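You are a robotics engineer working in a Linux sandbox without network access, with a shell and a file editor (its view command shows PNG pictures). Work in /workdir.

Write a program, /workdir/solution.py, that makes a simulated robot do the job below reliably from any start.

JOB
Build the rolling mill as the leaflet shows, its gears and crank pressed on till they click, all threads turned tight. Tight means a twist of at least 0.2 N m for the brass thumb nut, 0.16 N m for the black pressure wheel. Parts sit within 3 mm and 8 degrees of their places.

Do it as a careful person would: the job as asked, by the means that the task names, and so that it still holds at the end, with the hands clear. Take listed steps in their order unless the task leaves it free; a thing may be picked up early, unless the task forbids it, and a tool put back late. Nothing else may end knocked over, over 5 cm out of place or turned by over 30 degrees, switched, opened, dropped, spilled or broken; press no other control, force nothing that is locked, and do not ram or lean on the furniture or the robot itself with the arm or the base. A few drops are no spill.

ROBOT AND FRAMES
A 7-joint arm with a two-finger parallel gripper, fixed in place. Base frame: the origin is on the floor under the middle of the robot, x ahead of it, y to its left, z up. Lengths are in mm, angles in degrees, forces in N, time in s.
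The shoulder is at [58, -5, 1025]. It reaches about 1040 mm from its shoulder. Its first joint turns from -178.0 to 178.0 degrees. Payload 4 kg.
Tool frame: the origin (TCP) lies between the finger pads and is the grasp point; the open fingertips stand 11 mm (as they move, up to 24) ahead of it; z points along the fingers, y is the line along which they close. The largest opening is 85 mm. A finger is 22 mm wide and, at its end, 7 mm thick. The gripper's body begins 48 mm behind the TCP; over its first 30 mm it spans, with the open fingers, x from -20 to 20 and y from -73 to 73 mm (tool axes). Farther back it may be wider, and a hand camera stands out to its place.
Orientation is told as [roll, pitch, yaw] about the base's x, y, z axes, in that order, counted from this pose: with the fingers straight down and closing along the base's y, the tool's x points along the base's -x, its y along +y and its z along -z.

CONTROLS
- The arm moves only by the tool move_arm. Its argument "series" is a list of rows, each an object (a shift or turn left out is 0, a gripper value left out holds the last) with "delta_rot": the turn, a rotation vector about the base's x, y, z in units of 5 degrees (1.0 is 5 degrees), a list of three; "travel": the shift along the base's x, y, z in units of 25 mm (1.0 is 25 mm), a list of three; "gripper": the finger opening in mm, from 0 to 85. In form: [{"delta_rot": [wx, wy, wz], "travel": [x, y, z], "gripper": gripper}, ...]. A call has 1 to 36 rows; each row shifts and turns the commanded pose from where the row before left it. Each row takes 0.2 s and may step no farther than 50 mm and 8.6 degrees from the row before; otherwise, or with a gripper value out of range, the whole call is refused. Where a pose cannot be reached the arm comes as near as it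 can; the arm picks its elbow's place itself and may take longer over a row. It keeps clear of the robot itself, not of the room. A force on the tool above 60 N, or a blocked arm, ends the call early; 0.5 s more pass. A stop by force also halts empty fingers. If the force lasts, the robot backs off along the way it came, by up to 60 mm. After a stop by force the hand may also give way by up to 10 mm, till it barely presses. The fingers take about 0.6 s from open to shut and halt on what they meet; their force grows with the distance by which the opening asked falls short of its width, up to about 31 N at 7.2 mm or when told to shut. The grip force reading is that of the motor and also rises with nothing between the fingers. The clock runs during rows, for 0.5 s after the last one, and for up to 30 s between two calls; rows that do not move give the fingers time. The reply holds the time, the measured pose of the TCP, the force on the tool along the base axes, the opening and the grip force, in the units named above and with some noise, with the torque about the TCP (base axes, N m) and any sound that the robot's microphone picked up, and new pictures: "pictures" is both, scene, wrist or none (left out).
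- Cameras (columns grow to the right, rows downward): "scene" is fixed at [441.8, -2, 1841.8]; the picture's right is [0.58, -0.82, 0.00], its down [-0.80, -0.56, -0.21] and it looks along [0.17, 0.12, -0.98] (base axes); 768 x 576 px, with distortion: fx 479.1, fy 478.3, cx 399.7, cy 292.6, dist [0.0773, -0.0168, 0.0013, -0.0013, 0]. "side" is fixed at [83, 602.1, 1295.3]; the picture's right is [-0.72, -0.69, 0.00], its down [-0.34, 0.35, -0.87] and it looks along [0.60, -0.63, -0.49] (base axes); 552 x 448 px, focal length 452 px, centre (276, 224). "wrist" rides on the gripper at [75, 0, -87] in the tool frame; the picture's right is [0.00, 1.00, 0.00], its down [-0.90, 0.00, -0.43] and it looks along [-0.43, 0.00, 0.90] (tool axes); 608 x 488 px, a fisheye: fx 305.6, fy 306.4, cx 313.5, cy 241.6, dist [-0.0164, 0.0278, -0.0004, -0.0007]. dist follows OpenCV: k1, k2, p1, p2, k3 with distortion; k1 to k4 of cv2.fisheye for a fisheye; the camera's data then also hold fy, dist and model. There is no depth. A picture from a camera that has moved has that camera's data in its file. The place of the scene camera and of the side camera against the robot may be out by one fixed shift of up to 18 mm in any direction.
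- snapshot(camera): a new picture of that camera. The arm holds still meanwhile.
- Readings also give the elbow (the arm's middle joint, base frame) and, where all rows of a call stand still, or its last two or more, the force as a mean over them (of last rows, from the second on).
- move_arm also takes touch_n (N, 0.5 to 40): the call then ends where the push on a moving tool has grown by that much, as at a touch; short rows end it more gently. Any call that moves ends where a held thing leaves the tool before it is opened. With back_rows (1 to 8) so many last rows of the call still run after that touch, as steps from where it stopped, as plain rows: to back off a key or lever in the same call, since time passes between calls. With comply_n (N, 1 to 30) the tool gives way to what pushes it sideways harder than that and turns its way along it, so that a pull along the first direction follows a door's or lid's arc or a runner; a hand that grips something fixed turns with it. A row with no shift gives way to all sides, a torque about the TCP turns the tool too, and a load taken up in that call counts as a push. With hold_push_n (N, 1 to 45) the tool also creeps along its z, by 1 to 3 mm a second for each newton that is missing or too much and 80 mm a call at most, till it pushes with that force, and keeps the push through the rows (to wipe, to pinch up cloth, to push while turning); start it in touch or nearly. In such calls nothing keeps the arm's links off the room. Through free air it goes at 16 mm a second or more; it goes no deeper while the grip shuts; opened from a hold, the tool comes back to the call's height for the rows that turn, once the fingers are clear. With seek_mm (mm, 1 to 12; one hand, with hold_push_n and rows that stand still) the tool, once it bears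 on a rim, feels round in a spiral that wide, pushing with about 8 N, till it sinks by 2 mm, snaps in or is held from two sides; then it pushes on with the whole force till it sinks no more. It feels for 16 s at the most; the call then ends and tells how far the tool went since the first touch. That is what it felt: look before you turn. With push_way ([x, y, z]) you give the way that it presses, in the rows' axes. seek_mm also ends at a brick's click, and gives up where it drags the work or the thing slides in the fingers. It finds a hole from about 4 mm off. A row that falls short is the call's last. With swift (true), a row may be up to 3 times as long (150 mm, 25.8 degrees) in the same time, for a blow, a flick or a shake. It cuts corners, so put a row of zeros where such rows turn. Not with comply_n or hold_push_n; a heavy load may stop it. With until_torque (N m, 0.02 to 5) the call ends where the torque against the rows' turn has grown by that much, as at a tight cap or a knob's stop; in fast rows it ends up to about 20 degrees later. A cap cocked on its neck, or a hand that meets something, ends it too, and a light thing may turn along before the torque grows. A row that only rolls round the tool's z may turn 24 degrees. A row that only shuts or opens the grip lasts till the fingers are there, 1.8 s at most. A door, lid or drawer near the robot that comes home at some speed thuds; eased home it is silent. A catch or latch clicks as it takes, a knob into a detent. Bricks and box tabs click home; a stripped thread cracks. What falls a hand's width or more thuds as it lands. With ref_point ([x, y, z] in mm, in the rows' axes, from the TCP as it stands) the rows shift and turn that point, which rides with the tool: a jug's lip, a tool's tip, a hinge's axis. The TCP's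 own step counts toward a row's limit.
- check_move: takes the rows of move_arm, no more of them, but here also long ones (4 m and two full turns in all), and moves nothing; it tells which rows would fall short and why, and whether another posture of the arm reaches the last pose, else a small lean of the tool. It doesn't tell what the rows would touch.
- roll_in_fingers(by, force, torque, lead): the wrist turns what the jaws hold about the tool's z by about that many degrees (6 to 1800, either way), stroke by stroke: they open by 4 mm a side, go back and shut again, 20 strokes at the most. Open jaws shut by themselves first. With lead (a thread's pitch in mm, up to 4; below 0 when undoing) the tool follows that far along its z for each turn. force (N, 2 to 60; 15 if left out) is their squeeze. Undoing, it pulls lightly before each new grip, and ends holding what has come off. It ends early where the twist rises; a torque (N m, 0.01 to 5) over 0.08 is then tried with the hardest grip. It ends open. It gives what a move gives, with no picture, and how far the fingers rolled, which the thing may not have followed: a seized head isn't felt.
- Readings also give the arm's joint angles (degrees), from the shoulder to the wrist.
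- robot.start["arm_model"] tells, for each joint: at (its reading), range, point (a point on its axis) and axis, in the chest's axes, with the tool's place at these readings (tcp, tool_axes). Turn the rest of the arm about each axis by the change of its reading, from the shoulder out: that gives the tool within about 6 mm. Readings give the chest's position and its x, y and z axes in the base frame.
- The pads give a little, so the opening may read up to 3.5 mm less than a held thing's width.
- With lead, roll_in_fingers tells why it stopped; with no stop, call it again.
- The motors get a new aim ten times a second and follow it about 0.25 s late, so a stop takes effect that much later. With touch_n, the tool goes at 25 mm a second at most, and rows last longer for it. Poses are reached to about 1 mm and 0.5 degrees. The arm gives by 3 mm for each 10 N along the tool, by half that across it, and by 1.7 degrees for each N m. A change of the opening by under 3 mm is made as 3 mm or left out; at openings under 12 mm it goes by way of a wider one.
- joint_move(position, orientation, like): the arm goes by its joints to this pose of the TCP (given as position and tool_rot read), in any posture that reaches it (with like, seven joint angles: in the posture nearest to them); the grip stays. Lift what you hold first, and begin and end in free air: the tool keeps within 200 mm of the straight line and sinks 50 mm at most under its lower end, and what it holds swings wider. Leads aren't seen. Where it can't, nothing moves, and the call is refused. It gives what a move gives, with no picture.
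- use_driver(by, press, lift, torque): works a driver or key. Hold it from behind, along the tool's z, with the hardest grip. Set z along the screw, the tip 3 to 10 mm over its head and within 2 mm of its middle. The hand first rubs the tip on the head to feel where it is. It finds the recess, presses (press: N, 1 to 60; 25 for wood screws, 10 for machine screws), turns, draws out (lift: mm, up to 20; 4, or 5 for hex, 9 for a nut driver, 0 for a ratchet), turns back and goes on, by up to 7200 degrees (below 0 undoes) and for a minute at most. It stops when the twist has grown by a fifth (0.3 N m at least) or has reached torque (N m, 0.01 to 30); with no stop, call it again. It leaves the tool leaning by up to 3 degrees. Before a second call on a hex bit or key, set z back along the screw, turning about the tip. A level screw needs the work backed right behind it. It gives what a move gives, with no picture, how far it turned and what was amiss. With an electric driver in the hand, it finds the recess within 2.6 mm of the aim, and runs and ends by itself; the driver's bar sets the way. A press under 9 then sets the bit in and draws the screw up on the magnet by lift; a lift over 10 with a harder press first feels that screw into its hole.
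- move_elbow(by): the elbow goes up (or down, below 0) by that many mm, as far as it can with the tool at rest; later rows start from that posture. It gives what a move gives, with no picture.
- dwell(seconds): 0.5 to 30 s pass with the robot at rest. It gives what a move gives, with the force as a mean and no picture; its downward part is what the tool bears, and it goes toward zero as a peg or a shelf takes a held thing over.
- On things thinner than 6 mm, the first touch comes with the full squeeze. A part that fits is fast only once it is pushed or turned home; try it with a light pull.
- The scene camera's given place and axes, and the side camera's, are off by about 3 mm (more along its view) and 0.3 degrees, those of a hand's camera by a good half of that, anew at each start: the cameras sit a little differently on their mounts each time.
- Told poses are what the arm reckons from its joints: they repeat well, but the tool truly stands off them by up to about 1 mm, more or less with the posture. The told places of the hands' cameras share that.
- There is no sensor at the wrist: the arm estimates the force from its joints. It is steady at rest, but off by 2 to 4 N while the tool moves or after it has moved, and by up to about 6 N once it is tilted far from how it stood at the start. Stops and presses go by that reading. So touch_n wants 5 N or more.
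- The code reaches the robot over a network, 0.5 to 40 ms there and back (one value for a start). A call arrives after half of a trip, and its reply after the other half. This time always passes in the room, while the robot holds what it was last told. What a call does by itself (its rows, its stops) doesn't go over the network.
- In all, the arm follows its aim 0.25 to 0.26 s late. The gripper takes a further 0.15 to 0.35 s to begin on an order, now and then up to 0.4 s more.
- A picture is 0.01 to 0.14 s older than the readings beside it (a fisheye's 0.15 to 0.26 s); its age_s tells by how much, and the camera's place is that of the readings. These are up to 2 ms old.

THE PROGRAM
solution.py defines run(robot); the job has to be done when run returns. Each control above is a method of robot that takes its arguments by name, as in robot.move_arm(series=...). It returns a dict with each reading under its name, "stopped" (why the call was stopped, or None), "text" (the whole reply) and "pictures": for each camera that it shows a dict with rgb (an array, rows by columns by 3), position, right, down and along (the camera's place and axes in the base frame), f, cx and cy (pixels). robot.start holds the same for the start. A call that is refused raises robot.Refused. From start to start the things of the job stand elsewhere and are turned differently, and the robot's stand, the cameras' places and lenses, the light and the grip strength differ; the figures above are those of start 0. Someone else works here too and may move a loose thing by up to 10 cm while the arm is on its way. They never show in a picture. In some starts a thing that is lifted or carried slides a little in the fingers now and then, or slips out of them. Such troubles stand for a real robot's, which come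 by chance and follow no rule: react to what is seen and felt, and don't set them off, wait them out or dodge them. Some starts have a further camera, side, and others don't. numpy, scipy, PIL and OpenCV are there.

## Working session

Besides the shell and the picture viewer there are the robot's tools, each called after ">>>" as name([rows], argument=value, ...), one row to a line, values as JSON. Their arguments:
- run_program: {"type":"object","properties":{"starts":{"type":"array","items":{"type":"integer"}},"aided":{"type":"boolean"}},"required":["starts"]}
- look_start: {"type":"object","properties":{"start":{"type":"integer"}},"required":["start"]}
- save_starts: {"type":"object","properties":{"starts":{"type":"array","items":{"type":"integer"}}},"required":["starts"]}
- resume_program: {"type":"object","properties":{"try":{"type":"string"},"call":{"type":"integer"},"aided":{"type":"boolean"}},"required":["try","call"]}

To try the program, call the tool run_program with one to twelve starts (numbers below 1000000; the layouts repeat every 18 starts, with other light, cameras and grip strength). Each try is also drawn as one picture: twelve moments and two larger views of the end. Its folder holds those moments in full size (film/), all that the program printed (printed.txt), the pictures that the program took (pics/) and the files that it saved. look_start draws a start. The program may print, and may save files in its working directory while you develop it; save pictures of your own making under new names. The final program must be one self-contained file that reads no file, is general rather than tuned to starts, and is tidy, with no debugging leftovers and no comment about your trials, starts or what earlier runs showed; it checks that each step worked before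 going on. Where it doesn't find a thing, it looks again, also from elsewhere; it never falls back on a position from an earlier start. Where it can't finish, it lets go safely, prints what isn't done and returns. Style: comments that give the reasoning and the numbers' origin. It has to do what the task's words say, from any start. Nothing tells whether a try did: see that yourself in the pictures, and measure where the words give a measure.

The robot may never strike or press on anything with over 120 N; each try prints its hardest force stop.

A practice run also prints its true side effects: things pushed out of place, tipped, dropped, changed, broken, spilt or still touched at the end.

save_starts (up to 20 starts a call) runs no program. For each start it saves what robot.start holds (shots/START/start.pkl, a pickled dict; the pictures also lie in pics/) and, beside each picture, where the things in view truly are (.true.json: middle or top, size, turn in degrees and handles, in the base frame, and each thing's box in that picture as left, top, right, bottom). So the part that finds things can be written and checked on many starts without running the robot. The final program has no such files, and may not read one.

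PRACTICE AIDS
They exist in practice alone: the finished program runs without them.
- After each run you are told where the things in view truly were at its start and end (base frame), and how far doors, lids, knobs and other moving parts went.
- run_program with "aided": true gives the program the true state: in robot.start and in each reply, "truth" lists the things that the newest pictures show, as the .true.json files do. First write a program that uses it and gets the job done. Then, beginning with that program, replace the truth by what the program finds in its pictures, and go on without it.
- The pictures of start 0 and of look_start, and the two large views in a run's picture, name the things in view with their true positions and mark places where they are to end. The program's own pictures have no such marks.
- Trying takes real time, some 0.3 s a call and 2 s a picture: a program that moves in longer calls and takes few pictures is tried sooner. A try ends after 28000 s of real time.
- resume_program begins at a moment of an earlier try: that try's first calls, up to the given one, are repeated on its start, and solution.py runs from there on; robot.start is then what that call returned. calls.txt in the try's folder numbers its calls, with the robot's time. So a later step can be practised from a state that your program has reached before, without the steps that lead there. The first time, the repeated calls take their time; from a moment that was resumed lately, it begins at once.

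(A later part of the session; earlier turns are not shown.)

```bash
cd /workdir; cat src/50_bench.py
```

```text
# ---------------------------------------------------------------- finding things

def tint(logs):
    """Brightness, red over green and green over blue from the logarithms of R, G and B."""
    return np.stack([logs[..., 1], logs[..., 0] - logs[..., 1], logs[..., 1] - logs[..., 2]], -1)


def best(matches):
    return max(matches, key=lambda match: match[0], default=(0, None))


class Bench:
    """What is known of the table top, the mill and the things round it."""

    def __init__(self, mill):
        self.mill = mill
        self.things, self.stands = [], []
        self.area = Box((-330, 530), (-240, 400), 1e3)      # until the table's edges are seen
        self.leaflet = mill @ shift(0, 140, 0)
        self.wood = None

    @property
    def level(self):
        return self.mill[2, 3]

    def solids(self, *but):
        return [(FRAME, self.mill)] + [(t.shape, t.pose) for t in self.things if t not in but]

    def colours(self, view):
        """Each pixel's colour class. Colours are taken relative to the wood nearby, which takes
        out the light's and the camera's cast; the bounds lie midway between the materials."""
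        if not hasattr(view, "colours"):
            tints = tint(2 * np.log(view.image))
            if self.wood is None:
                ring = [self.mill @ turn(Z, angle) @ [radius, 0, 0, 1]
                        for angle in range(0, 360, 5) for radius in (110, 130, 150)]
                pixels = view.project(np.array(ring)[:, :3])
                self.wood = np.median(sample(tints, pixels[view.within(pixels)]), 0)
            small = tints[::4, ::4]
            wooden = view.open_pixels[::4, ::4] & (norm((small - self.wood) / [1.5, 0.08, 0.13]) < 1)
            wooden = wooden.astype(np.float32)[..., None].repeat(3, 2)
            sums, counts = (sum(w * cv2.GaussianBlur(m, (0, 0), s) for s, w in ((7, 1), (30, 0.02)))
                            for m in (wooden * small, wooden))
            view.tints = tints - cv2.resize((sums + 1e-5 * self.wood) / (counts + 1e-5), tints.shape[1::-1])
            light, red, yellow = view.tints.transpose(2, 0, 1)
            # Where yellow metal mirrors the lamp, the sensor's red is full and the tint is lost.
            burnt = (view.rgb[..., 0] > 248) & (view.rgb[..., 2] < 0.85 * view.rgb[..., 1])
            view.colours = np.select(
                [(red < -0.33) & ~burnt, (red > 0.35) & (red > yellow),
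                 (light < -0.9) & (yellow < 0.2) | (light < -0.25) & (red + yellow < -0.2),
                 (red + yellow < -0.25) & ~burnt, (yellow - 2.5 * red > 0.15) & (yellow > 0.25),
                 (red > 0.05) & (yellow > 0.1), (light > 0.28) & ((yellow > -0.1) | burnt), abs(light) < 0.4],
                range(OTHER), OTHER).astype(np.uint8)
        return view.colours

    def painted(self, view, kind):
        """The mask of the pixels that have a kind's colours; dark steel may pass for black."""
        also = {RED: BLACK, STEEL: BLACK, BLACK: STEEL, BRASS: GLARE, BRONZE: GLARE}.get(kind.colour)
        return (self.colours(view) == kind.colour) | (self.colours(view) == also)

    def unexplained(self, view, kind=None):
        """The pixels that no known thing accounts for. With a kind, only the things count that
        could be taken for it, so that it is also found on top of others."""
        solids = self.solids() if kind is None else [(FRAME if kind is PLATE else FITTINGS, self.mill)] + [
            (t.shape, t.pose) for t in self.things if t.kind.family == kind.family]
        return view.open_pixels & ~grow(np.any([view.cover(shape, pose) for shape, pose in solids], 0), 2)

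    def table_pixels(self, view):
        if not hasattr(view, "table"):
            pixels = np.indices(view.rgb.shape[:2])[::-1, 1::3, 1::3].transpose(1, 2, 0)
            table = self.on_table(view.on_level(pixels, self.level), 3) & (view.rays(pixels)[..., 2] < -0.3)
            view.table = cv2.resize(table.astype(np.uint8), view.rgb.shape[1::-1]) > 0
        return view.table

    def overlap(self, view, kind, pose, free):
        """The share of its outline that has its colour, less the share of a band round it that has."""
        inside, painted = view.cover(kind.shape, pose), self.painted(view, kind)
        band = grow(inside, 4) & ~grow(inside, 1) & free & self.table_pixels(view)
        inside = ~grow(~inside, 1)
        if (inside & free).sum() <= 0.4 * inside.sum() or not band.any():
            return None
        spilt = painted & (self.colours(view) != BLACK) if kind.colour == STEEL else painted
        share = painted[inside & free].mean() - spilt[band].mean()
        if kind.colour == BRONZE:
            # The two bearings differ in where their notch is, so the face opposite has to look even.
            back, out = (20, 1) if kind is UPPER else (0, -1)
            if out * unit(apply(inv(pose), view.eye))[2] > 0.5:
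                light = sample(view.tints, view.project(apply(pose, [[0, y, back] for y in range(-10, 11)])))
                share -= np.clip(4 * (light[:, 0].std() - 0.03), 0, 0.4)
        if kind in (LONG, SHORT):
            # The rollers' polished flanks mirror the wood; what tells them apart is where they end.
            changes = []
            for end, out in ((kind.shape.lo[0], -1), (kind.shape.hi[0], 1)):
                points = apply(pose, [[[end + s * out * d, 0, 0] for d in range(5, 13)] for s in SIDES])
                if view.marked(free, points).mean(1).min() < 0.5:
                    return None
                before, beyond = view.marked(grow(spilt & free, 1), points).mean(1)
                changes.append(before - beyond * view.marked(view.table, points[1]).all())
            share = 0.5 * share + 0.7 * min(changes)
        return share

    def presence(self, view, thing):
        """The share of a thing that shows its colour where it should be, or None if it is hidden."""
        points = in_sight(view, thing.shape, thing.pose, thing.shape.core, self.solids(thing))
        if len(points) > 0.1 * len(thing.shape.core):
            return view.marked(self.painted(view, thing.kind), apply(thing.pose, points)).mean()

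    def audit(self, view):
        """Strikes off the loose parts that a picture shows to be gone, and returns them."""
        near = [t for t in self.things if t.loose and t.kind in PARTS and self.remoteness(view, t.middle) < 330]
        shares = [self.presence(view, thing) for thing in near]
        print('   audit', [(t.kind.name, round(s, 2)) for t, s in zip(near, shares) if s is not None and s < 0.7]) #DEV
        gone = [thing for thing, share in zip(near, shares) if share is not None and share < 0.3]
        self.things = [thing for thing in self.things if thing not in gone]
        return gone

    def blobs(self, view, free):
        """Patches of the parts' colours on the table: (colour, middle of what they show, pixels)."""
        for colour in range(GLARE):
            mask = np.isin(self.colours(view), [colour] + [GLARE] * (colour in (BRASS, BRONZE)))
            mask = (mask & free & self.table_pixels(view)).astype(np.uint8)
            mask = grow(cv2.morphologyEx(mask, cv2.MORPH_OPEN, np.ones((5, 5))), 1)
            count, labels, stats, centres = cv2.connectedComponentsWithStats(mask.astype(np.uint8))
            for k in range(1, count):
                point = view.on_level(centres[k], self.level + 15)
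                area = stats[k, cv2.CC_STAT_AREA] * (norm(point - view.eye) / view.f[0]) ** 2
                # The least that a part shows is the crank handle's end, 170 square mm.
                if 130 < area < 20000 and norm(point - view.eye) < 600:
                    yield colour, point, np.nonzero(labels == k)

    def on_table(self, points, margin=0.0):
        """Which points lie over the table, short of its edges and of the leaflet."""
        inside = self.area.distance(apply(inv(self.mill), points)) < -margin
        behind = Box(225, (0, 1e3), 1e3).distance(apply(inv(self.leaflet), points)) < margin
        return inside & ~behind

    def map_table(self, views):
        """Finds the table's edges and the leaflet's foot from where the views show bare wood."""
        grid = np.stack(np.meshgrid(np.arange(-600.0, 800, 4), np.arange(-400.0, 700, 4), 0), -1)[:, :, 0]
        seen, wooden = np.zeros((2,) + grid.shape[:2])
        for view in views:
            points = apply(self.mill, grid)
            masks = np.dstack([self.unexplained(view), self.colours(view) == WOOD]).astype(np.float32)
            free, wood = (sample(masks, view.project(points)) > 0.5).transpose(2, 0, 1)
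            free &= unit(view.eye - points)[..., 2] > 0.5
            seen, wooden = seen + free, wooden + (free & wood)
        labels, _ = ndimage.label(ndimage.binary_opening(wooden > 0.2 * seen, iterations=2))
        top = labels == np.argmax(np.bincount(labels[labels > 0]))
        lo, hi = np.percentile(grid[top], (0.2, 99.8), axis=0)
        self.area = Box((lo[0] - 2, hi[0] + 2), (lo[1] - 2, hi[1] + 2), 1e3)
        # The leaflet hides a stretch of the table that is wider than any part, 140 mm.
        hidden = ~top & (self.area.distance(grid * [1, 0, 1]) < 0) & (grid[..., 1] > 80)
        hidden = cv2.morphologyEx(hidden.astype(np.uint8), cv2.MORPH_OPEN, np.ones((35, 35))) > 0
        columns = np.flatnonzero(hidden.any(0))
        rim = grid[hidden.argmax(0)[columns], columns]
        lines = [shift(point) @ turn(Z, yaw) for point in rim[::3] for yaw in range(-30, 31)
                 if abs(point[0]) < 150]
        foot = max(lines, key=lambda line: (abs(apply(inv(line), rim)[:, 1]) < 4).sum())
        along, off, _ = apply(inv(foot), grid[~top & (self.area.distance(grid) < 0)]).T
        along = along[abs(off - 12) < 6]
        middle = max(range(-200, 200, 4), key=lambda x: (abs(along - x) < 210).sum())
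        self.leaflet = self.mill @ foot @ shift(middle, 0, 0)

    def find_block(self, views):
        """The wooden block has the table's colour, but shows two dark holes 64 mm apart."""
        found = []
        for view in views:
            light = np.where(self.colours(view) >= BRONZE, view.tints[..., 0], 0).astype(np.float32)
            dark = (cv2.medianBlur(cv2.GaussianBlur(light, (0, 0), 5), 5) - cv2.GaussianBlur(light, (0, 0), 1.5))
            peaks = (dark == cv2.dilate(dark, np.ones((9, 9)))) & (dark > 0.15) & self.unexplained(view)
            holes = [view.on_level(pixel[::-1], self.level + 15) for pixel in np.argwhere(peaks)]
            holes = [hole for hole in holes if self.on_table(hole) and norm(hole - view.eye) < 480]
            for a, b in itertools.combinations(holes, 2):
                if abs(norm(a - b) - 64) < 3:
                    pose = shift((a + b) / 2 - 15 * Z) @ turn(Z, heading(a - b))
                    found.append(fit_pose([view], BLOCK.shape, pose, [3, 3, 0, 0, 0, 3]))
        pose, score = max(found, key=lambda entry: entry[1], default=(None, 0))
        if score > 0.4:
            self.things.append(Thing(BLOCK, pose))

    def note_stands(self):
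        """The wooden stands hardly show against the table, but the parts that lie in them do."""
        self.stands = [(t.kind.stand, t.pose) for t in self.things
                       if t.kind.stand and abs(t.pose[2, 3] + t.kind.stand.lo[2] - self.level) < 2]

    def loose(self, kind):
        return [thing for thing in self.things if thing.kind is kind and thing.loose]

    def missing(self):
        return [kind for kind in PARTS if sum(t.kind is kind for t in self.things) < kind.count]

    def take_stock(self, views):
        """Names the parts that plainly lie as they were laid out. The second round is for the
        kinds whose patch first went to a like one, the third for the rollers, which score less."""
        for kinds, least in ((PARTS, 1.35), (PARTS, 1.35), ((LONG, SHORT), 1.15)):
            options = [(kind, kind.rests[0]) for kind in self.missing() if kind in kinds]
            if not options:
                break
            free = {view: self.unexplained(view) for view in views}
            patches = [(view, *blob) for view in views for blob in self.blobs(view, free[view])]
            new, tried = [], []
            for view, colour, point, pixels in sorted(patches, key=lambda p: self.remoteness(p[0], p[2])):
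                if free[view][pixels].mean() < 0.45 or sum(c == colour and norm(p - point) < 25 for c, p in tried) > 1:
                    continue
                tried.append((colour, point))
                near = sorted((v for v in views if v is not view and self.remoteness(v, point) < 520),
                              key=lambda v: self.remoteness(v, point))
                score, thing = best(match for kind, rest in options if kind.colour == colour
                                    for match in self.resting([view] + near[:1], free, kind, rest, point))
                if score > least:
                    new.append((score, thing))
                    free = {v: mask & ~grow(v.cover(thing.shape, thing.pose), 2) for v, mask in free.items()}
            for score, thing in sorted(new, key=lambda entry: -entry[0]):
                if thing.kind in self.missing():
                    self.things.append(thing)
                    print('   found', thing.kind.name, apply(inv(self.mill), thing.middle), round(score, 2)) #DEV

    def remoteness(self, view, point):
        """A point's distance from the camera, with more added the less is seen of its surroundings."""
        if not hasattr(view, "clear"):
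            view.clear = view.open_pixels & ~view.cover(FRAME, self.mill)
        ring = [point + 30 * turn(Z, angle)[:3, 0] for angle in range(0, 360, 45)]
        return norm(point - view.eye) + 400 * (1 - view.marked(view.clear, ring).mean())

    def match(self, views, free, kind, pose, spread):
        """(score, thing) for a part fitted to the views from a first guess of its pose.

        The score adds the shares of matching edges and colour: about 1.6 for the right part,
        and 1.3 for a toothed one seen so near that its teeth show.
        """
        pose, edges = fit_pose(views, kind.shape, pose, spread, self.solids())
        shares = [self.overlap(view, kind, pose, free[view]) for view in views]
        score = edges + np.mean([share for share in shares if share is not None] or [0])
        possible = self.on_table(pose[:3, 3], -10) and apply(pose, kind.shape.points)[:, 2].min() > self.level - 4
        return score * possible, Thing(kind, pose)

    def resting(self, views, free, kind, rest, point):
        """The matches for a part that lies in a rest on the table, where the first view shows a point."""
        view = views[0]
        # Of the crank, the patch is its red handle; of a roller, its body.
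        seen = kind.shape.hulls[2 if kind in (CRANK, WHEEL) else 0].mean(0)
        middle = view.on_level(view.project(point), self.level + apply(rest, seen)[2])
        poses = [shift(middle) @ turn(Z, yaw) @ shift(-apply(rest, seen)) @ rest
                 for yaw in kind.yaws(rest, 15 if kind.shape.radius < 40 else 6)]
        possible = grow(self.painted(view, kind), int(7 * view.f[0] / norm(middle - view.eye))) | ~free[view]
        poses = [p for p in poses if view.marked(possible, apply(p, kind.shape.points[::5])).mean() > 0.7]
        poses = search(view, kind.shape, poses, 6 + 0.35 * kind.shape.radius, free[view])[:2]
        poses += [pose @ turn(Z, 180) for pose in poses if kind in (LONG, SHORT)]
        return [self.match(views, free, kind, pose, [5, 5, 0, 0, 0, 8]) for pose in poses]

    def votes(self, views, kind, points):
        """For each point, the views that show a kind's colour there, less those that see through it."""
        rows, votes = np.c_[points, np.arange(len(points))], np.zeros(len(points))
        around = Shape([Box(*zip(points.min(0) - 1, points.max(0) + 1))], step=50)
        for view in views:
            painted = self.painted(view, kind)
            votes += view.marked(painted & self.unexplained(view, kind), points)
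            bare = in_sight(view, around, np.eye(4), rows[~view.marked(painted, points)], self.solids())
            votes[bare[:, 3].astype(int)] -= 1
        taken = np.any([shape.distance(apply(inv(pose), points)) < -1 for shape, pose in self.solids()], 0)
        return np.where(taken | (points[:, 2] < self.level - 1), -len(views), votes)

    def leads(self, views):
        """(kind, point) for the patches in the views that may be missing parts, at any height."""
        for kind, view in itertools.product(self.missing(), views):
            for colour, point, _ in self.blobs(view, self.unexplained(view, kind)):
                if colour == kind.colour:
                    ray = np.array([view.on_level(view.project(point), self.level + z) for z in range(4, 160, 4)])
                    votes = self.votes(views, kind, ray)
                    if votes.max() > 0:
                        yield kind, ray[votes == votes.max()][:8].mean(0)

    def lying_anyhow(self, views, free, kind, point):
        """The matches for a part near a point that may lean on something or lie on top of it.
        Random poses are jostled till they keep within its outline in each view and fill it."""
        shape, rng = kind.shape, np.random.default_rng(0)
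        step = (shape.radius + 20) / 25
        grid = point + step * (np.indices((51, 51, 51)).reshape(3, -1).T - 25)
        votes = self.votes(views, kind, grid).reshape(51, 51, 51)
        labels, _ = ndimage.label(votes == votes.max())
        sizes = np.bincount(labels.ravel(), np.exp(-(norm(grid - point) / 15) ** 2))
        body = grid[labels.ravel() == 1 + np.argmax(sizes[1:])]
        votes = ndimage.gaussian_filter(ndimage.maximum_filter(votes, 3), 0.7)
        normals = []
        for view in views:
            rays = unit(body - view.eye)
            for angle in range(0, 360, 30):
                out = (lean_to(rays.mean(0)) @ turn(Z, angle))[:3, 0]
                grazing = rays[np.argmax(rays @ out)]
                normals.append(unit(out - (out @ grazing) * grazing))
        normals = np.array(normals)
        outline = (normals @ body.T).max(1)
        points = rng.permutation(shape.points)[:200] - shape.middle
        turns = Rotation.random(1000, random_state=0).as_matrix()
        places, worth = np.tile(body.mean(0), (1000, 1)), np.full(1000, -np.inf)
        for size in np.geomspace(0.2, 0.02, 90):
            new_turns = Rotation.from_rotvec(rng.normal(0, size, places.shape)).as_matrix() @ turns
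            new_places = places + rng.normal(0, 0.4 * size * shape.radius, places.shape)
            moved = new_turns @ points.T + new_places[..., None]
            cells = (moved.swapaxes(0, 1) - point[:, None, None]) / step + 25
            new = (ndimage.map_coordinates(votes, cells, order=1, mode="nearest").mean(1)
                   - 0.5 * np.clip((outline - (normals @ moved).max(2)) / step, 0, 4).mean(1))
            up = new > worth
            turns[up], places[up], worth[up] = new_turns[up], new_places[up], new[up]
            keep = np.argsort(-worth)[:max(120, len(worth) * 24 // 25)]
            turns, places, worth = turns[keep], places[keep], worth[keep]
        poses = []
        for axes, place in zip(turns, places):
            pose = shift(place - axes @ shape.middle)
            pose[:3, :3] = axes
            if len(poses) < 10 and all(kind.turned(pose, other) > 15 for other in poses):
                poses.append(pose)
        spread = [5, 5, 5, 10, 10, 10]
        poses = [fit_pose(views, shape, pose, spread, self.solids(), (6, 4))[0] for pose in poses]
        return [self.match(views, free, kind, pose, spread) for pose in poses]

    def make_out(self, views, kind, point):
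        """The best match for a part in close views of a point; a plain rest is given the benefit."""
        free = {view: self.unexplained(view, kind) for view in views}
        score, thing = best(self.lying_anyhow(views, free, kind, point))
        found = [(score - 0.1, thing)]
        for rest in kind.rests:
            found += self.resting(views, free, kind, rest, point)
            # Also the rest that is nearest to the free pose.
            pose = min(thing.pose @ twins(kind), key=lambda p: angle_between(p[2, :3], rest[2, :3]))
            pose = nudge(pose @ shift(kind.shape.middle), np.r_[0, 0, 0, turn_between(lean_to(-(pose @ inv(rest))[:3, 2]), AS_IS)])
            pose[2, 3] = self.level + apply(rest, kind.shape.middle)[2]
            found.append(self.match(views, free, kind, pose @ shift(-kind.shape.middle), [5, 5, 0, 0, 0, 8]))
        print('   make_out', kind.name, [(round(float(s), 2), round(angle_between(Z, t.pose[:3, 2])), round(t.middle[2] - self.level)) for s, t in found[:1] + sorted(found[1:], key=lambda e: -e[0])[:4]]) #DEV
        return best(found)
```

```bash
cd /workdir; cat src/60_plan.py src/65_steps.py
```

```text
# ---------------------------------------------------------------- planning grips

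def rims(height, width, lowest=None, yaws=range(0, 180, 15), x=0.0):
    return [(shift(x, 0, height) @ turn(Z, yaw), width, lowest) for yaw in yaws]


# Where a kind can be gripped: (a pose in its axes whose y is the closing line, the width there,
# the least height in that pose's axes for the pads). The blocks keep their lower ends free for
# the slot; the steel tables are also taken off centre, since the columns flank their inner half.
HANDLES = {
    LOWER: rims(12.5, 15, -2.5, [90]) + rims(10, 15, None, [90]) + rims(10, 28.8, None, [0]),
    SPACER: rims(26, 15, -7, [90]) + rims(17.5, 15, None, [90]) + rims(17.5, 28.8, None, [0]),
    LONG: rims(0, 34, -8, [0]),
    TABLE: rims(5, 43.8, None, [0]) + [(shift(0, y, 5) @ turn(Z, 90), 44, None) for y in (0, 12, 17, 21)],
    PLATE: rims(14, 26, -4),
    NUT: rims(10.5, 24.4, -7, [0]) + rims(10.5, 24.4, None, [0]) + [(shift(0, 0, 8) @ turn(X, 90), 16, None)],
    WHEEL: rims(38, 25.6, -5.5, [0]) + rims(26, 35.8, None, [0])
    + [(shift(0, 0, 17) @ OVER, 15.2, -4), (shift(0, 0, 22.2) @ turn(X, -90), 44.4, None)],
    TEE: rims(22, 16, -12.5, (-15, 0, 15)) + rims(4, 48) + rims(31.6, 52, -15, [90]),
    BRASS_GEAR: [(turn(Y, 90), 34.4, -6.5)],
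    TRAY: rims(2.7, 39.2, None, [0]),
    CRANK: rims(8, 19.8) + rims(26, 15.6, -14, range(0, 180, 30), x=39),
}
HANDLES.update({UPPER: HANDLES[LOWER], SHORT: HANDLES[LONG], BLACK_GEAR: HANDLES[BRASS_GEAR]})
PLAY = 6            # by how much the fingers open to let go of a part in the mill
STEEPEST = 60       # leaning further, the hand's body would touch the table
FLOOR_GAP = 0.9     # the tool lands within about that of its aim


class Grip:
    """The tool's pose in a part's axes, the part's width there, and how poor a hold that is.
    A rough grip takes the part by its corners, so that it turns as the fingers shut."""

    def __init__(self, pose, width, cost, rough=False):
        self.pose, self.width, self.cost, self.rough = pose, width, cost, rough


# One carry: the part's pose in the turn that suits the grip, where to, and whether that is its goal.
Leg = collections.namedtuple("Leg", "cost thing grip pose to last", defaults=[None] * 4)


@functools.cache
def grips(kind):
    """All ways to hold a kind. For each handle and lean, the pads are set where they cover the
    most of it while they clear the table under it, or under it in two rests for turning it over."""
    flips = kind.twins + ([] if kind.axis is None else [turn(kind.axis, 180)])
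    offsets = np.array([[x, 0, z] for x in np.arange(-9.0, 10) for z in np.arange(-12, 6, 0.5)])
    rests = [shift(0, 0, -kind.stand.hi[2])] + kind.rests[1:] if kind.stand else kind.rests
    found = []
    for handle, width, lowest in HANDLES[kind]:
        face = np.array([[x, width / 2 - 0.25, z] for x in range(-20, 21) for z in range(-20, 21)])
        face = face[kind.shape.distance(apply(handle, face)) < 0] * [1, 0, 1]
        corners = np.array(list(itertools.product((-11, 11), (-width / 2 - 12, width / 2 + 12), [0])))
        for lean in range(-180, 180, 5):
            leaning = handle @ turn(Y, lean)
            floors = [(rest @ flip @ leaning)[2] for rest in rests for flip in flips]
            floors = [floor for floor in floors if angle_between(floor[:3], Z) < STEEPEST + 1]
            if not floors:
                continue
            points = apply(turn(Y, -lean), face) - offsets[:, None]
            covered = (abs(points[..., 0]) < 10.1) & (points[..., 2] > 0.4)
            weights = (covered / np.maximum(covered.sum(1, keepdims=True), 1))[..., None]
            # How well the pads resist turning grows with the spread of their contact; 4 mm is ample.
            spread = np.sqrt(abs((weights * points ** 2).sum(1) - (weights * points).sum(1) ** 2).sum(1))
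            depth = (weights * points).sum(1)[:, 2]
            cost = (0.6 * np.maximum(0, 4 - spread) + 0.15 * np.maximum(0, 7 - depth)
                    + abs(offsets - [0, 0, -8]) @ [0.1, 0, 0.02])
            tips = offsets[:, None] + corners
            if lowest is not None:
                cost[apply(turn(Y, lean), tips)[..., 2].min(1) < lowest] = np.inf
            cost[spread < 1.1] = np.inf
            clear = [(tips @ floor[:3] + floor[3]).min(1) >= FLOOR_GAP for floor in floors]
            choices = [np.where(a & b, cost, np.inf) for a in clear for b in clear]
            for best in {np.argmin(choice) for choice in choices if choice.min() < np.inf}:
                for flip in (0, 180):
                    pose = leaning @ shift(offsets[best] + tip_reach(width) * Z) @ turn(Z, flip) @ FINGERS_DOWN
                    if gap(hand_shape(width + 3), pose, kind.shape, np.eye(4)) > 0.7:
                        found.append(Grip(pose, width, cost[best]))
    return found


@functools.cache
def grip_arrays(kind):
    ways = grips(kind)
    return np.array([grip.pose for grip in ways]), np.array([hand_shape(grip.width).corners for grip in ways])


@functools.cache
def twins(kind):
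    """The turns that leave a kind looking the same."""
    spins = [np.eye(4)] if kind.axis is None else [turn(kind.axis, angle) for angle in range(0, 360, 15)]
    return np.array([twin @ spin for twin in kind.twins for spin in spins])


def gap(a, pose_a, b, pose_b, enough=30.0):
    """About the least distance between two shapes, or enough if it is more."""
    least = enough
    for one, other, change in ((a, b, inv(pose_b) @ pose_a), (b, a, inv(pose_a) @ pose_b)):
        points = apply(change, one.points)
        points = points[((points > other.lo - enough) & (points < other.hi + enough)).all(1)]
        if len(points):
            least = min(least, other.distance(points).min())
    return least


class Planner:
    """Chooses how to take a part to its goal: at once, or by way of free places on the table
    where it is beyond upright reach, hemmed in, or lying the wrong way for its last grip."""

    # The A3 leaflet leans back by 28 degrees on a prop of its own width.
    LEAFLET = Shape([Box(215, (-8, 150), (0, 300))], step=25)

    def __init__(self, arm, bench):
        self.arm, self.bench = arm, bench

    def room(self, shape, pose, *but, enough=6.0):
        """How near a shape comes to the things, the leaflet and the wall at the table's right."""
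        bench, back = self.bench, inv(pose)
        solids = bench.solids(*but) + bench.stands + [(self.LEAFLET, bench.leaflet @ turn(X, -28))]
        distances = shape.distance(apply(back, [apply(place, other.middle) for other, place in solids]))
        least = min(enough, bench.area.hi[0] - 6 - apply(inv(bench.mill) @ pose, shape.points)[:, 0].max())
        for (other, place), distance in zip(solids, distances):
            if least > 0 and distance < other.radius + least:
                least = gap(shape, pose, other, place, least)
        return least

    def opening(self, tool, width, thing, plays=(16, 9), way=Z):
        """The first opening, with so much play, that has room on its way to a grip, and that room."""
        for play in plays:
            room = 6
            for step in (0, 15, 30):
                if room > 0:
                    room = self.room(hand_shape(width + play), shift(step * way) @ tool, thing, enough=room)
            if room >= 3:
                break
        return width + play, room

    def spots(self, thing):
        """The places with the most room round them, in bands of distance from the shoulder."""
        bench, area = self.bench, self.bench.area
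        points = apply(bench.mill, [[x, y, 0] for x in np.arange(area.lo[0], area.hi[0] - 70, 12)
                                    for y in np.arange(area.lo[1], 200, 12)])
        points = points[bench.on_table(points, thing.shape.radius + 35)]
        room = np.full(len(points), 70.0)
        for shape, pose in bench.solids(thing) + bench.stands:
            flat = norm((points[:, None] - apply(pose, shape.points[::7]))[..., :2]).min(1)
            room = np.minimum(room, flat - (30 if shape is FRAME else 0) - thing.shape.radius)
        merit = room - 0.03 * norm(points - thing.middle)
        bands = (norm((points - self.arm.shoulder)[:, :2]) // 70).astype(int)
        best = [np.argmax(np.where(bands == band, merit, -np.inf)) for band in range(5, 12) if band in bands]
        return [(points[k], (70 - merit[k]) / 40) for k in best if room[k] > 8]

    def lay_bys(self, thing):
        """The poses in which a part can be put down on the way, each with its cost."""
        kind = thing.kind
        rests = kind.rests[:1 if thing.pose[2, 2] > 0.99 else None]
        if kind.stand or kind is WHEEL:     # a wheel would topple from the tip of its screw
            rests = kind.rests[1:]
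        for rest, (spot, cost) in itertools.product(rests, self.spots(thing)):
            centred = shift(apply(rest, kind.shape.middle) * [-1, -1, 0]) @ rest
            for yaw in kind.yaws(rest, 20):
                yield shift(spot) @ turn(Z, yaw) @ centred, cost / 2

    def reach_costs(self, kind, pose):
        """For each of a part's twins and grips, what it costs the arm to be there."""
        holds, corners = grip_arrays(kind)
        tools = (pose @ twins(kind))[:, None] @ holds
        lean = np.degrees(np.arccos(np.clip(-tools[..., 2, 2], -1, 1)))
        t, g = np.nonzero(lean < STEEPEST + 1)
        height = (corners[g] @ tools[t, g, 2, :3, None]).min((1, 2)) + tools[t, g, 2, 3] - self.bench.level
        t, g = (index[height > FLOOR_GAP - 0.5] for index in (t, g))
        costs = np.full(lean.shape, np.inf, np.float32)
        costs[t, g] = self.arm.strain(tools[t, g]) + lean[t, g] / 40 + abs(self.arm.posture(tools[t, g])[2]) / 300
        return costs

    def route(self, thing, goal, shunned=()):
        """The first leg of the cheapest way to the goal, or to any free place if that is None."""
        kind, ways, spins = thing.kind, grips(thing.kind), twins(thing.kind)
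        own = np.array([grip.cost + 2 * shunned.count(grip) for grip in ways])
        places = [thing.pose, thing.pose if goal is None else goal]
        costs, checked = [self.reach_costs(kind, place) for place in places], set()

        def cheapest(legs):
            """The cost and the (place, twin, grip) chain of the best way in so many legs."""
            table = np.array([cost.min(0) for cost in costs])
            ends = np.arange(len(places)) > 1 if goal is None else np.arange(len(places)) == 1
            while True:
                left = [np.where(ends, 0, np.inf)]
                for _ in range(legs):
                    left.append((table + (table + left[-1][:, None]).min(0) + own).min(1))
                    left[-1][1] = np.inf
                if left[-1][0] == np.inf:
                    return np.inf, None
                chain, place = [], 0
                for after in left[-2::-1]:
                    total = table[place] + own + table + after[:, None]
                    total[0] = np.inf
                    to, g = np.unravel_index(total.argmin(), total.shape)
                    chain, place = chain + [(p, costs[p][:, g].argmin(), g) for p in (place, to)], to
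                # Collisions take long to check, so only the best chain's grips are checked.
                if checked.issuperset(chain):
                    return left[-1][0] + 4 * legs, chain
                for p, t, g in set(chain) - checked:
                    checked.add((p, t, g))
                    leaving = ([PLAY], self.bench.mill[:3, :3] @ unit(APPROACH.get(kind, Z))) if p == 1 else ()
                    room = self.opening(places[p] @ spins[t] @ ways[g].pose, ways[g].width, thing, *leaving)[1]
                    costs[p][t, g] += np.inf if room < 0.8 else 0.5 * max(0, 4 - room)
                    table[p, g] = costs[p][:, g].min()

        best = cheapest(1)
        if best[0] > 10:
            for place, extra in self.lay_bys(thing):
                places.append(place)
                costs.append(self.reach_costs(kind, place) + extra)
            for legs in [1] if goal is None else [2, 3, 4]:
                if legs == 2 or best[0] == np.inf:
                    best = min(best, cheapest(legs), key=lambda entry: entry[0])
        if best[1] is None:
            return Leg(np.inf, thing)
        (_, first, g), (to, last, _) = best[1][:2]
        self.chain = [(places[p] @ spins[t] @ ways[g].pose, ways[g]) for p, t, g in best[1]]; self.n = len(checked) #DEV
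        return Leg(best[0], thing, ways[g], thing.pose @ spins[first], places[to] @ spins[last], to == 1)

    def fish_out(self, thing):
        """The leg to a free place for a part that lies where no proper grip has room."""
        points, found = apply(thing.pose, thing.shape.points), []
        middles = {tuple(apply(thing.pose, hull.mean(0)).round()) for hull in thing.shape.hulls[:3]}
        for middle, yaw, lean, cant, depth in itertools.product(
                middles, range(0, 360, 15), range(-45, 46, 15), (0, -15, 15), (9, 4)):
            tips = shift(middle) @ turn(Z, yaw) @ turn(Y, lean) @ turn(X, cant) @ FINGERS_DOWN @ shift(0, 0, depth)
            x, y, z = apply(inv(tips), points).T
            y = y[(abs(x) < 12) & (z < 0)]
            if len(y) and 8 < np.ptp(y) < 70:
                tool = tips @ shift(0, (y.min() + y.max()) / 2, -tip_reach(np.ptp(y)))
                low = apply(tool, hand_shape(np.ptp(y)).corners)[:, 2].min() - self.bench.level - 1.5
                if low > -4:
                    tool = shift(0, 0, max(0, -low)) @ tool
                    cost = self.arm.strain(tool) + (abs(lean) + 3 * abs(cant) + 2 * np.ptp(y)) / 60 - depth / 10
                    found.append((cost, tool, np.ptp(y)))
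        spots = sorted(self.spots(thing), key=lambda entry: entry[1])
        foot = np.r_[thing.middle[:2], points[:, 2].min()]
        for cost, tool, width in sorted(found, key=lambda entry: entry[0]):
            if (cost < np.inf and self.opening(tool, width, thing)[1] > 0.8
                    and gap(hand_shape(width + 9), tool, thing.shape, thing.pose) > 1):
                for spot, _ in spots:
                    move = shift(spot) @ turn(Z, self.arm.facing(spot) - self.arm.facing(foot)) @ shift(-foot)
                    if self.arm.strain(move @ tool) < 3 and self.opening(move @ tool, width, thing)[1] > 3:
                        grip = Grip(inv(thing.pose) @ tool, width, cost, rough=True)
                        return Leg(cost, thing, grip, thing.pose, move @ thing.pose, False)
        return Leg(np.inf, thing)


# ---------------------------------------------------------------- the leaflet's steps

LOWER_AXIS, UPPER_AXIS, PLATE_TOP = SILL + 20, SILL + 20 + 35, TOP + 9
STEPS = (
    [(LOWER, shift(s * SLOT, 0, SILL)) for s in SIDES]
    + [(LONG, shift(0, 0, LOWER_AXIS))]
    + [(SPACER, shift(s * SLOT, 0, LOWER_AXIS)) for s in SIDES]
    + [(SHORT, shift(0, 0, UPPER_AXIS))]
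    + [(UPPER, shift(s * SLOT, 0, UPPER_AXIS)) for s in SIDES]
    + [(TABLE, shift(0, s * PEG, PEDESTAL)) for s in SIDES]
    + [(PLATE, shift(0, 0, TOP))]
    + [(NUT, shift(s * SLOT, s * STUD, PLATE_TOP)) for s in SIDES]
    + [(WHEEL, shift(s * SLOT, 0, PLATE_TOP - 11)) for s in SIDES]
    + [(TEE, shift(0, 0, TOP + 18.8)),
       (BRASS_GEAR, shift(60.5, 0, LOWER_AXIS)), (BLACK_GEAR, shift(60.5, 0, UPPER_AXIS)),
       (CRANK, shift(67.5, 0, LOWER_AXIS) @ turn(Y, 90))])

# From where a part is let go to where it hangs 5 mm clear of its slot, pegs, stud or shaft.
APPROACH = {LOWER: 12.5 * Z, UPPER: 12.5 * Z, SPACER: 22 * Z, LONG: 70 * Z, SHORT: 35 * Z, TABLE: 16 * Z,
            PLATE: 30 * Z, NUT: 13.5 * Z, WHEEL: 12 * Z, TEE: 23 * Z,
            BRASS_GEAR: 37 * X, BLACK_GEAR: 20 * X, CRANK: 24 * X}
# Per threaded kind: how far above its seat the thread takes it, the height of the TCP over its
# foot for turning it, and the torque that the job asks for.
THREADS = {NUT: (7.5, 28.0, 0.2), WHEEL: (4.0, 56.5, 0.16)}
PITCH = 1.25        # M8
PRESSED = (BRASS_GEAR, BLACK_GEAR, CRANK)
# The slots are too narrow for the fingers, so a block is put in as far as it stands out of
# them and slides down the rest.
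SLOTTED = {LOWER: 7.5, UPPER: 7.5, SPACER: 17}


def release_pose(kind, seat):
    """Where a part is let go."""
    if kind in THREADS:
        return shift(0, 0, THREADS[kind][0]) @ seat
    return at(seat, [seat[0, 3], 0, TOP - SLOTTED[kind]]) if kind in SLOTTED else seat
```

```bash
cd /workdir; sed -n 1,270p src/70_builder.py
```

```text
# ---------------------------------------------------------------- the work

LEVEL_FIT = [4, 4, 0, 0, 0, 6]      # a thing on the table can only shift and turn in its plane
WIDE = (7, 5, 4, 3, 2, 1.5, 1.5)    # search widths in pixels for a pose that may be 3 mm out
CARRY = 25          # mm a row with a part in the hand, so that one that slips is not flung
# Places (mill axes) whose pictures together cover the table from two sides.
SURVEY = [(-210, 70), (-210, -110), (0, -130), (190, -110), (370, -110), (370, 120), (190, 100), (0, 100)]


class Builder:
    def __init__(self, robot):
        self.robot, self.arm = robot, Arm(robot)
        self.bench = self.planner = None
        self.held = self.width = self.in_hand = self.first_sight = None
        self.way_out = 30 * Z
        self.last_seen = None       # where to begin looking for a missing part
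        self.given_up = []          # the kinds that the last search did not turn up

    # ---- looking

    def spot_mill(self, picture):
        """The frame's rough pose in the scene camera's picture, and how well it matches."""
        view = View(picture)
        _, red, yellow = tint(2 * np.log(view.image)).transpose(2, 0, 1)
        green = cv2.morphologyEx(((red < -0.18) & (yellow > 0.03)).astype(np.uint8), cv2.MORPH_CLOSE, np.ones((3, 3)))
        _, _, stats, centres = cv2.connectedComponentsWithStats(green)
        found = []
        for k in np.argsort(-stats[1:, cv2.CC_STAT_AREA])[:3] + 1:
            # The search begins at a usual table's height, 750 mm, and the fit corrects it.
            foot = view.on_level(centres[k], 800) - 50 * Z
            poses = search(view, FRAME, [shift(foot) @ turn(Z, yaw) for yaw in range(0, 180, 10)], 70)
            found += [fit_pose([view], FRAME, pose, [10, 10, 10, 0, 0, 5]) for pose in poses[:4]]
        pose, score = max(found, key=lambda entry: entry[1], default=(np.eye(4), 0))
        # The frame looks the same from both sides; its front is the side that the robot stands on.
        return pose @ turn(Z, 180 * (apply(inv(pose), self.arm.shoulder)[1] > 0)), score

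    def find_mill(self):
        """The frame's pose, confirmed with the hand's camera from above, and that picture."""
        arm, picture = self.arm, self.robot.start["pictures"]["scene"]
        for swing in (25, -50, 25):
            mill, score = self.spot_mill(picture)
            print('scene', mill[:3, 3], score) #DEV
            if score > 0.3:
                toward = unit((arm.shoulder - mill[:3, 3]) * [1, 1, 0])
                arm.unwind(mill[:3, 3] + 110 * toward + 340 * Z)
                view = arm.look(arm.stance(mill[:3, 3] + 60 * toward + 300 * Z))
                poses = search(view, FRAME, [shift(0, 0, z) @ mill for z in range(-40, 41, 10)], 30)
                score, mill = best(fit_pose([view], FRAME, pose, [10, 10, 10, 0, 0, 3], reaches=WIDE)[::-1]
                                   for pose in poses[:3])
                print('wrist', mill[:3, 3], score) #DEV
                if score > 0.35:
                    return mill, view
            # The arm itself may be what hides it.
            aside = shift(arm.shoulder) @ turn(Z, swing) @ shift(-arm.shoulder) @ arm.aim
            arm.go(aside)
            picture = self.robot.snapshot(camera="scene")["pictures"]["scene"]
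        raise Trouble("the mill's frame is not to be seen")

    def get_bearings(self):
        """Finds the frame, how the camera sits on the hand, the table and all the parts."""
        arm = self.arm
        mill, *views = self.find_mill()
        for spin in (100, 0, -100):
            pose = arm.stance(mill[:3, 3] + 190 * Z, 0, spin) @ shift(-20, 0, 0)
            views.append(arm.look(*arm.sweep(arm.aim, pose)))
        self.bench = bench = Bench(mill)
        self.planner = Planner(arm, bench)
        self.last_seen = mill[:3, 3]
        views += [self.look_at(apply(mill, [x, y, 0]), 340) for x, y in SURVEY]
        self.calibrate(views, 10)
        bench.map_table(views)
        bench.take_stock(views)
        bench.find_block(views)
        bench.note_stands()
        # Pictures from above cannot tell a higher table from a camera that sits lower on the hand.
        rise = shift(0, 0, self.feel_table() - bench.level)
        bench.mill, arm.mount = rise @ bench.mill, inv(rise) @ arm.mount
        for thing in bench.things:
            thing.pose = rise @ thing.pose
        self.calibrate(views, 0)
        print('mill', bench.mill[:3, 3], 'rise', rise[2, 3], 'missing', [k.name for k in bench.missing()]) #DEV
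        self.find_missing(views)
        bench.note_stands()

    def calibrate(self, views, height_spread):
        """Fits the frame's pose and the camera's place on the hand to views from many sides."""
        mill, mount = self.bench.mill, self.arm.mount
        terms = [(view, visible_edges(view, FRAME, mill),
                  lambda x, tool=view.tool: inv(tool @ nudge(mount, x[6:])) @ nudge(mill, x[:6])) for view in views]
        x, score = fit_edges(terms, [10, 10, height_spread, 0, 0, 3, 3, 3, 3, 0.3, 0.3, 0.3], WIDE)
        print('mount', x, score) #DEV
        self.bench.mill, self.arm.mount = nudge(mill, x[:6]), nudge(mount, x[6:])
        for view in views:
            view.pose = view.tool @ self.arm.mount

    def feel_table(self):
        """The table's height, from a light touch of the shut fingertips on bare wood."""
        arm, bench = self.arm, self.bench
        spots = self.planner.spots(Thing(NUT, bench.mill))
        poses = [(arm.stance(spot + tip_reach(0) * Z), cost) for spot, cost in spots]
        for pose, _ in sorted(poses, key=lambda entry: entry[1] + arm.strain(entry[0]))[:3]:
            arm.go(*self.way_to(shift(0, 0, 50) @ pose), grip=0, rest=2)
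            if arm.move(shift(0, 0, 7) @ pose, touch_n=8) is None:
                arm.move(shift(0, 0, -8) @ pose, touch_n=6, pace=2)
            level = arm.place[2] - tip_reach(0)
            arm.go(shift(0, 0, 60) @ pose)
            if abs(level - bench.level) < 5:
                return level
        return bench.level

    def look_at(self, point, distance):
        """A picture of a point from as steeply above it as the arm can reach."""
        arm = self.arm
        for lean in range(5, 75, 5):
            pose = arm.stance(point, lean) @ shift(-arm.mount[:3, 3] - distance * unit([-0.1, 0, 1]))
            pose[2, 3] = max(pose[2, 3], self.bench.level + 215)
            if arm.strain(pose) < 1.5:
                break
        return arm.look(*self.way_to(arm.within_reach(pose)), grip=85)

    def look_closely(self, thing, wanted, opening=85, orientations=()):
        """A near picture that shows much of a thing; wanted rates the direction from it to the camera."""
        arm, middle = self.arm, thing.middle
        stances = [arm.stance(middle, lean, spin) for lean in range(0, 80, 12) for spin in (0, -90, 90)]
        options = []
        for k, stance in enumerate([at(pose, middle) for pose in orientations] + stances):
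            for x, y, distance in itertools.product((0, -0.2, -0.45), (0, -0.6, 0.6), (140, 180, 240)):
                pose = stance @ shift(-arm.mount[:3, 3] - distance * unit([x, y, 1]))
                merit = wanted(-stance[:3, :3] @ unit([x, y, 1])) + 0.3 * (k < len(orientations))
                options.append((merit - distance / 300 - 0.2 * abs(y) - 0.15 * arm.strain(pose)
                                - norm(turn_between(stances[0], pose)) / 1000, pose))
        points = apply(thing.pose, thing.shape.core[:60])
        nearby = [(shape, pose) for shape, pose in self.bench.solids(thing)
                  if norm(pose[:3, 3] - middle) < shape.radius + 90]
        choice = -np.inf, None
        for merit, pose in sorted(options, key=lambda option: -option[0]):
            if merit <= choice[0]:
                break
            if self.headroom(pose) > 45 and self.clearance(pose, 12) > 11:
                eye = apply(pose, arm.mount[:3, 3])
                hidden = np.any([shape.hides(apply(inv(place), points), apply(inv(place), eye))
                                 for shape, place in nearby + [(hand_shape(opening, 3.0), pose)]], 0)
                choice = best([choice, (merit - 2 * hidden.mean(), pose)])
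        if choice[1] is None:
            return self.look_at(middle, 300)
        return arm.look(*self.way_to(choice[1]), grip=opening)

    def look_round(self, thing, count):
        """Takes near pictures of a thing, each from a new side, and yields those taken so far."""
        views = []
        for _ in range(count):
            sides = [unit(view.eye - thing.middle) for view in views] or [Z]
            views.append(self.look_closely(thing, lambda way: min(45, *(angle_between(way, s) for s in sides)) / 30))
            yield views

    def examine(self, kind, point):
        """Looks whether a missing part lies at a point, and how."""
        *_, views = self.look_round(Thing(PATCH, shift(point)), 3)
        score, thing = self.bench.make_out(views, kind, point)
        print('EXAMINE', kind.name, [v.n for v in views], point.tolist(), round(score, 2), apply(inv(self.bench.mill), thing.middle)); tr(self, thing) #DEV
        if score > 1.05:
            thing.examined = True
            self.bench.things.append(thing)

    def find_missing(self, views=()):
        """Follows up what the given views show of the missing parts, then looks round where one
        was seen last, then all over the table."""
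        bench, views, tried = self.bench, list(views), []
        x, y, _ = apply(inv(bench.mill), self.last_seen)
        stops = [(x - 70, y), (x + 70, y), (x, y - 90), (x, y + 90)] + SURVEY
        while True:
            for kind, point in bench.leads(views) if len(views) > 1 else ():
                if kind in bench.missing() and all(k is not kind or norm(p - point) > 30 for k, p in tried):
                    tried.append((kind, point))
                    self.examine(kind, point)
            if not bench.missing() or not stops:
                break
            x, y = stops.pop(0)
            views = views[-2:] + [self.look_at(apply(bench.mill, [np.clip(x, -280, 380), np.clip(y, -140, 130), 0]), 300)]
            bench.audit(views[-1])
        self.given_up = bench.missing()

    # ---- moving

    def bodies(self, pose):
        """What moves with the tool."""
        if self.held is None:
            return [(BUSY_HAND, pose)]
        return [(hand_shape(self.arm.opening), pose), (self.held.shape, pose @ self.in_hand)]

    def clearance(self, pose, enough):
        return min(self.planner.room(shape, place, self.held, enough=enough) for shape, place in self.bodies(pose))

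    def headroom(self, pose):
        return min(apply(place, shape.points)[:, 2].min() for shape, place in self.bodies(pose)) - self.bench.level

    def way_to(self, pose):
        """Poses up, across and down to a pose. A part is carried no higher than it takes to clear
        the tallest loose one, 45 mm, and the mill, so that it would not fall far."""
        arm = self.arm
        steps, heights = [arm.aim] + arm.sweep(arm.aim, pose), []
        for step in steps:
            low = 55 - self.headroom(step)
            rises = (low if self.held else max(low, 0)) + np.arange(0, 200, 15)
            needed = self.clearance(shift(0, 0, rises[-1]) @ step, 14) - 0.5
            heights.append(step[2, 3] + next(r for r in rises if self.clearance(shift(0, 0, r) @ step, 14) > needed))
        heights = ndimage.maximum_filter1d(heights, 3)
        return [arm.within_reach(at(step, [*step[:2, 3], z])) for step, z in zip(steps, heights)] + [pose]

    # ---- taking and putting down

    def lose(self, thing, point):
        self.last_seen = np.array(point)
        self.bench.things = [t for t in self.bench.things if t is not thing]

    def pick(self, leg, lift):
        """Takes the part of a leg, after a last look at it, and draws it away by lift."""
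        arm, bench, thing, grip, pose = self.arm, self.bench, leg.thing, leg.grip, leg.pose
        tool = pose @ grip.pose
        opening, _ = self.planner.opening(tool, grip.width, thing)
        # Seen from straight above, its place does not depend on its exact height.
        view = self.look_closely(thing, lambda way: 2 * way[2], opening, [tool])
        turned = [nudge(pose, [0, 0, 0, 0, 0, yaw]) for yaw in range(-6, 7, 3)]
        guesses = [pose] + search(view, thing.shape, turned, 7)[:2]
        seen, edges = max((fit_pose([view], thing.shape, guess, LEVEL_FIT, bench.solids(thing), WIDE[1:])
                           for guess in guesses), key=lambda entry: entry[1])
        if thing.kind.yaws(pose, 90)[-1] == 0:
            seen = at(pose, seen[:3, 3])
        thing.pose, tool = seen, seen @ grip.pose
        print('seen', view.n, seen[:3, 3] - pose[:3, 3], turn_between(pose, seen)[2:], round(edges, 2), bench.presence(view, thing)); tr(self, thing) #DEV
        gone = bench.audit(view)
        if edges < 0.5 * thing.kind.sharpness and not thing.examined:
            gone.append(thing)
        if gone:
            self.lose(gone[-1], gone[-1].middle)
            raise Trouble(f"the {gone[-1].kind.name} is not where it was")
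        top = apply(seen, thing.shape.points)[:, 2].max()
        near = shift(0, 0, top + 6 - apply(tool, hand_shape(opening).corners)[:, 2].min()) @ tool
        arm.go(*self.way_to(near), grip=opening, rest=2)
        if arm.feel(tool) < 3:
            in_hand = inv(arm.pose) @ seen
            view = arm.look(grip=0)
            if abs(arm.opening - grip.width) < 2.5 or grip.rough and not arm.empty():
                # Shutting centres the part between the pads.
                self.in_hand = shift(0, -apply(in_hand, grip.pose[:3, 3])[1], 0) @ in_hand
                self.held, self.width, thing.examined = thing, arm.opening, False
                self.first_sight = view
                dump_hand(self, view, 'grip') #DEV
                return arm.go(arm.within_reach(shift(lift) @ arm.aim), pace=15)
        self.lose(thing, thing.middle)
        raise Trouble(f"the fingers missed the {thing.kind.name}")

    def let_go(self, pose, way):
        """Opens, draws back and notes the part's pose."""
        arm, thing = self.arm, self.held
        arm.go(grip=self.width + PLAY, rest=2)
        thing.pose, self.held = pose, None
        arm.go(arm.within_reach(shift(40 * way) @ arm.aim), pace=15)

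    def set_down(self, pose):
        arm = self.arm
        tool = pose @ inv(self.in_hand)
        arm.go(*self.way_to(shift(0, 0, 20) @ tool), pace=CARRY, rest=2)
        arm.feel(shift(0, 0, -1) @ tool)
        self.let_go(pose, Z)

    def clear_up(self):
        """After a mishap: puts back what is still held, or notes its loss, and gets the hand clear."""
```

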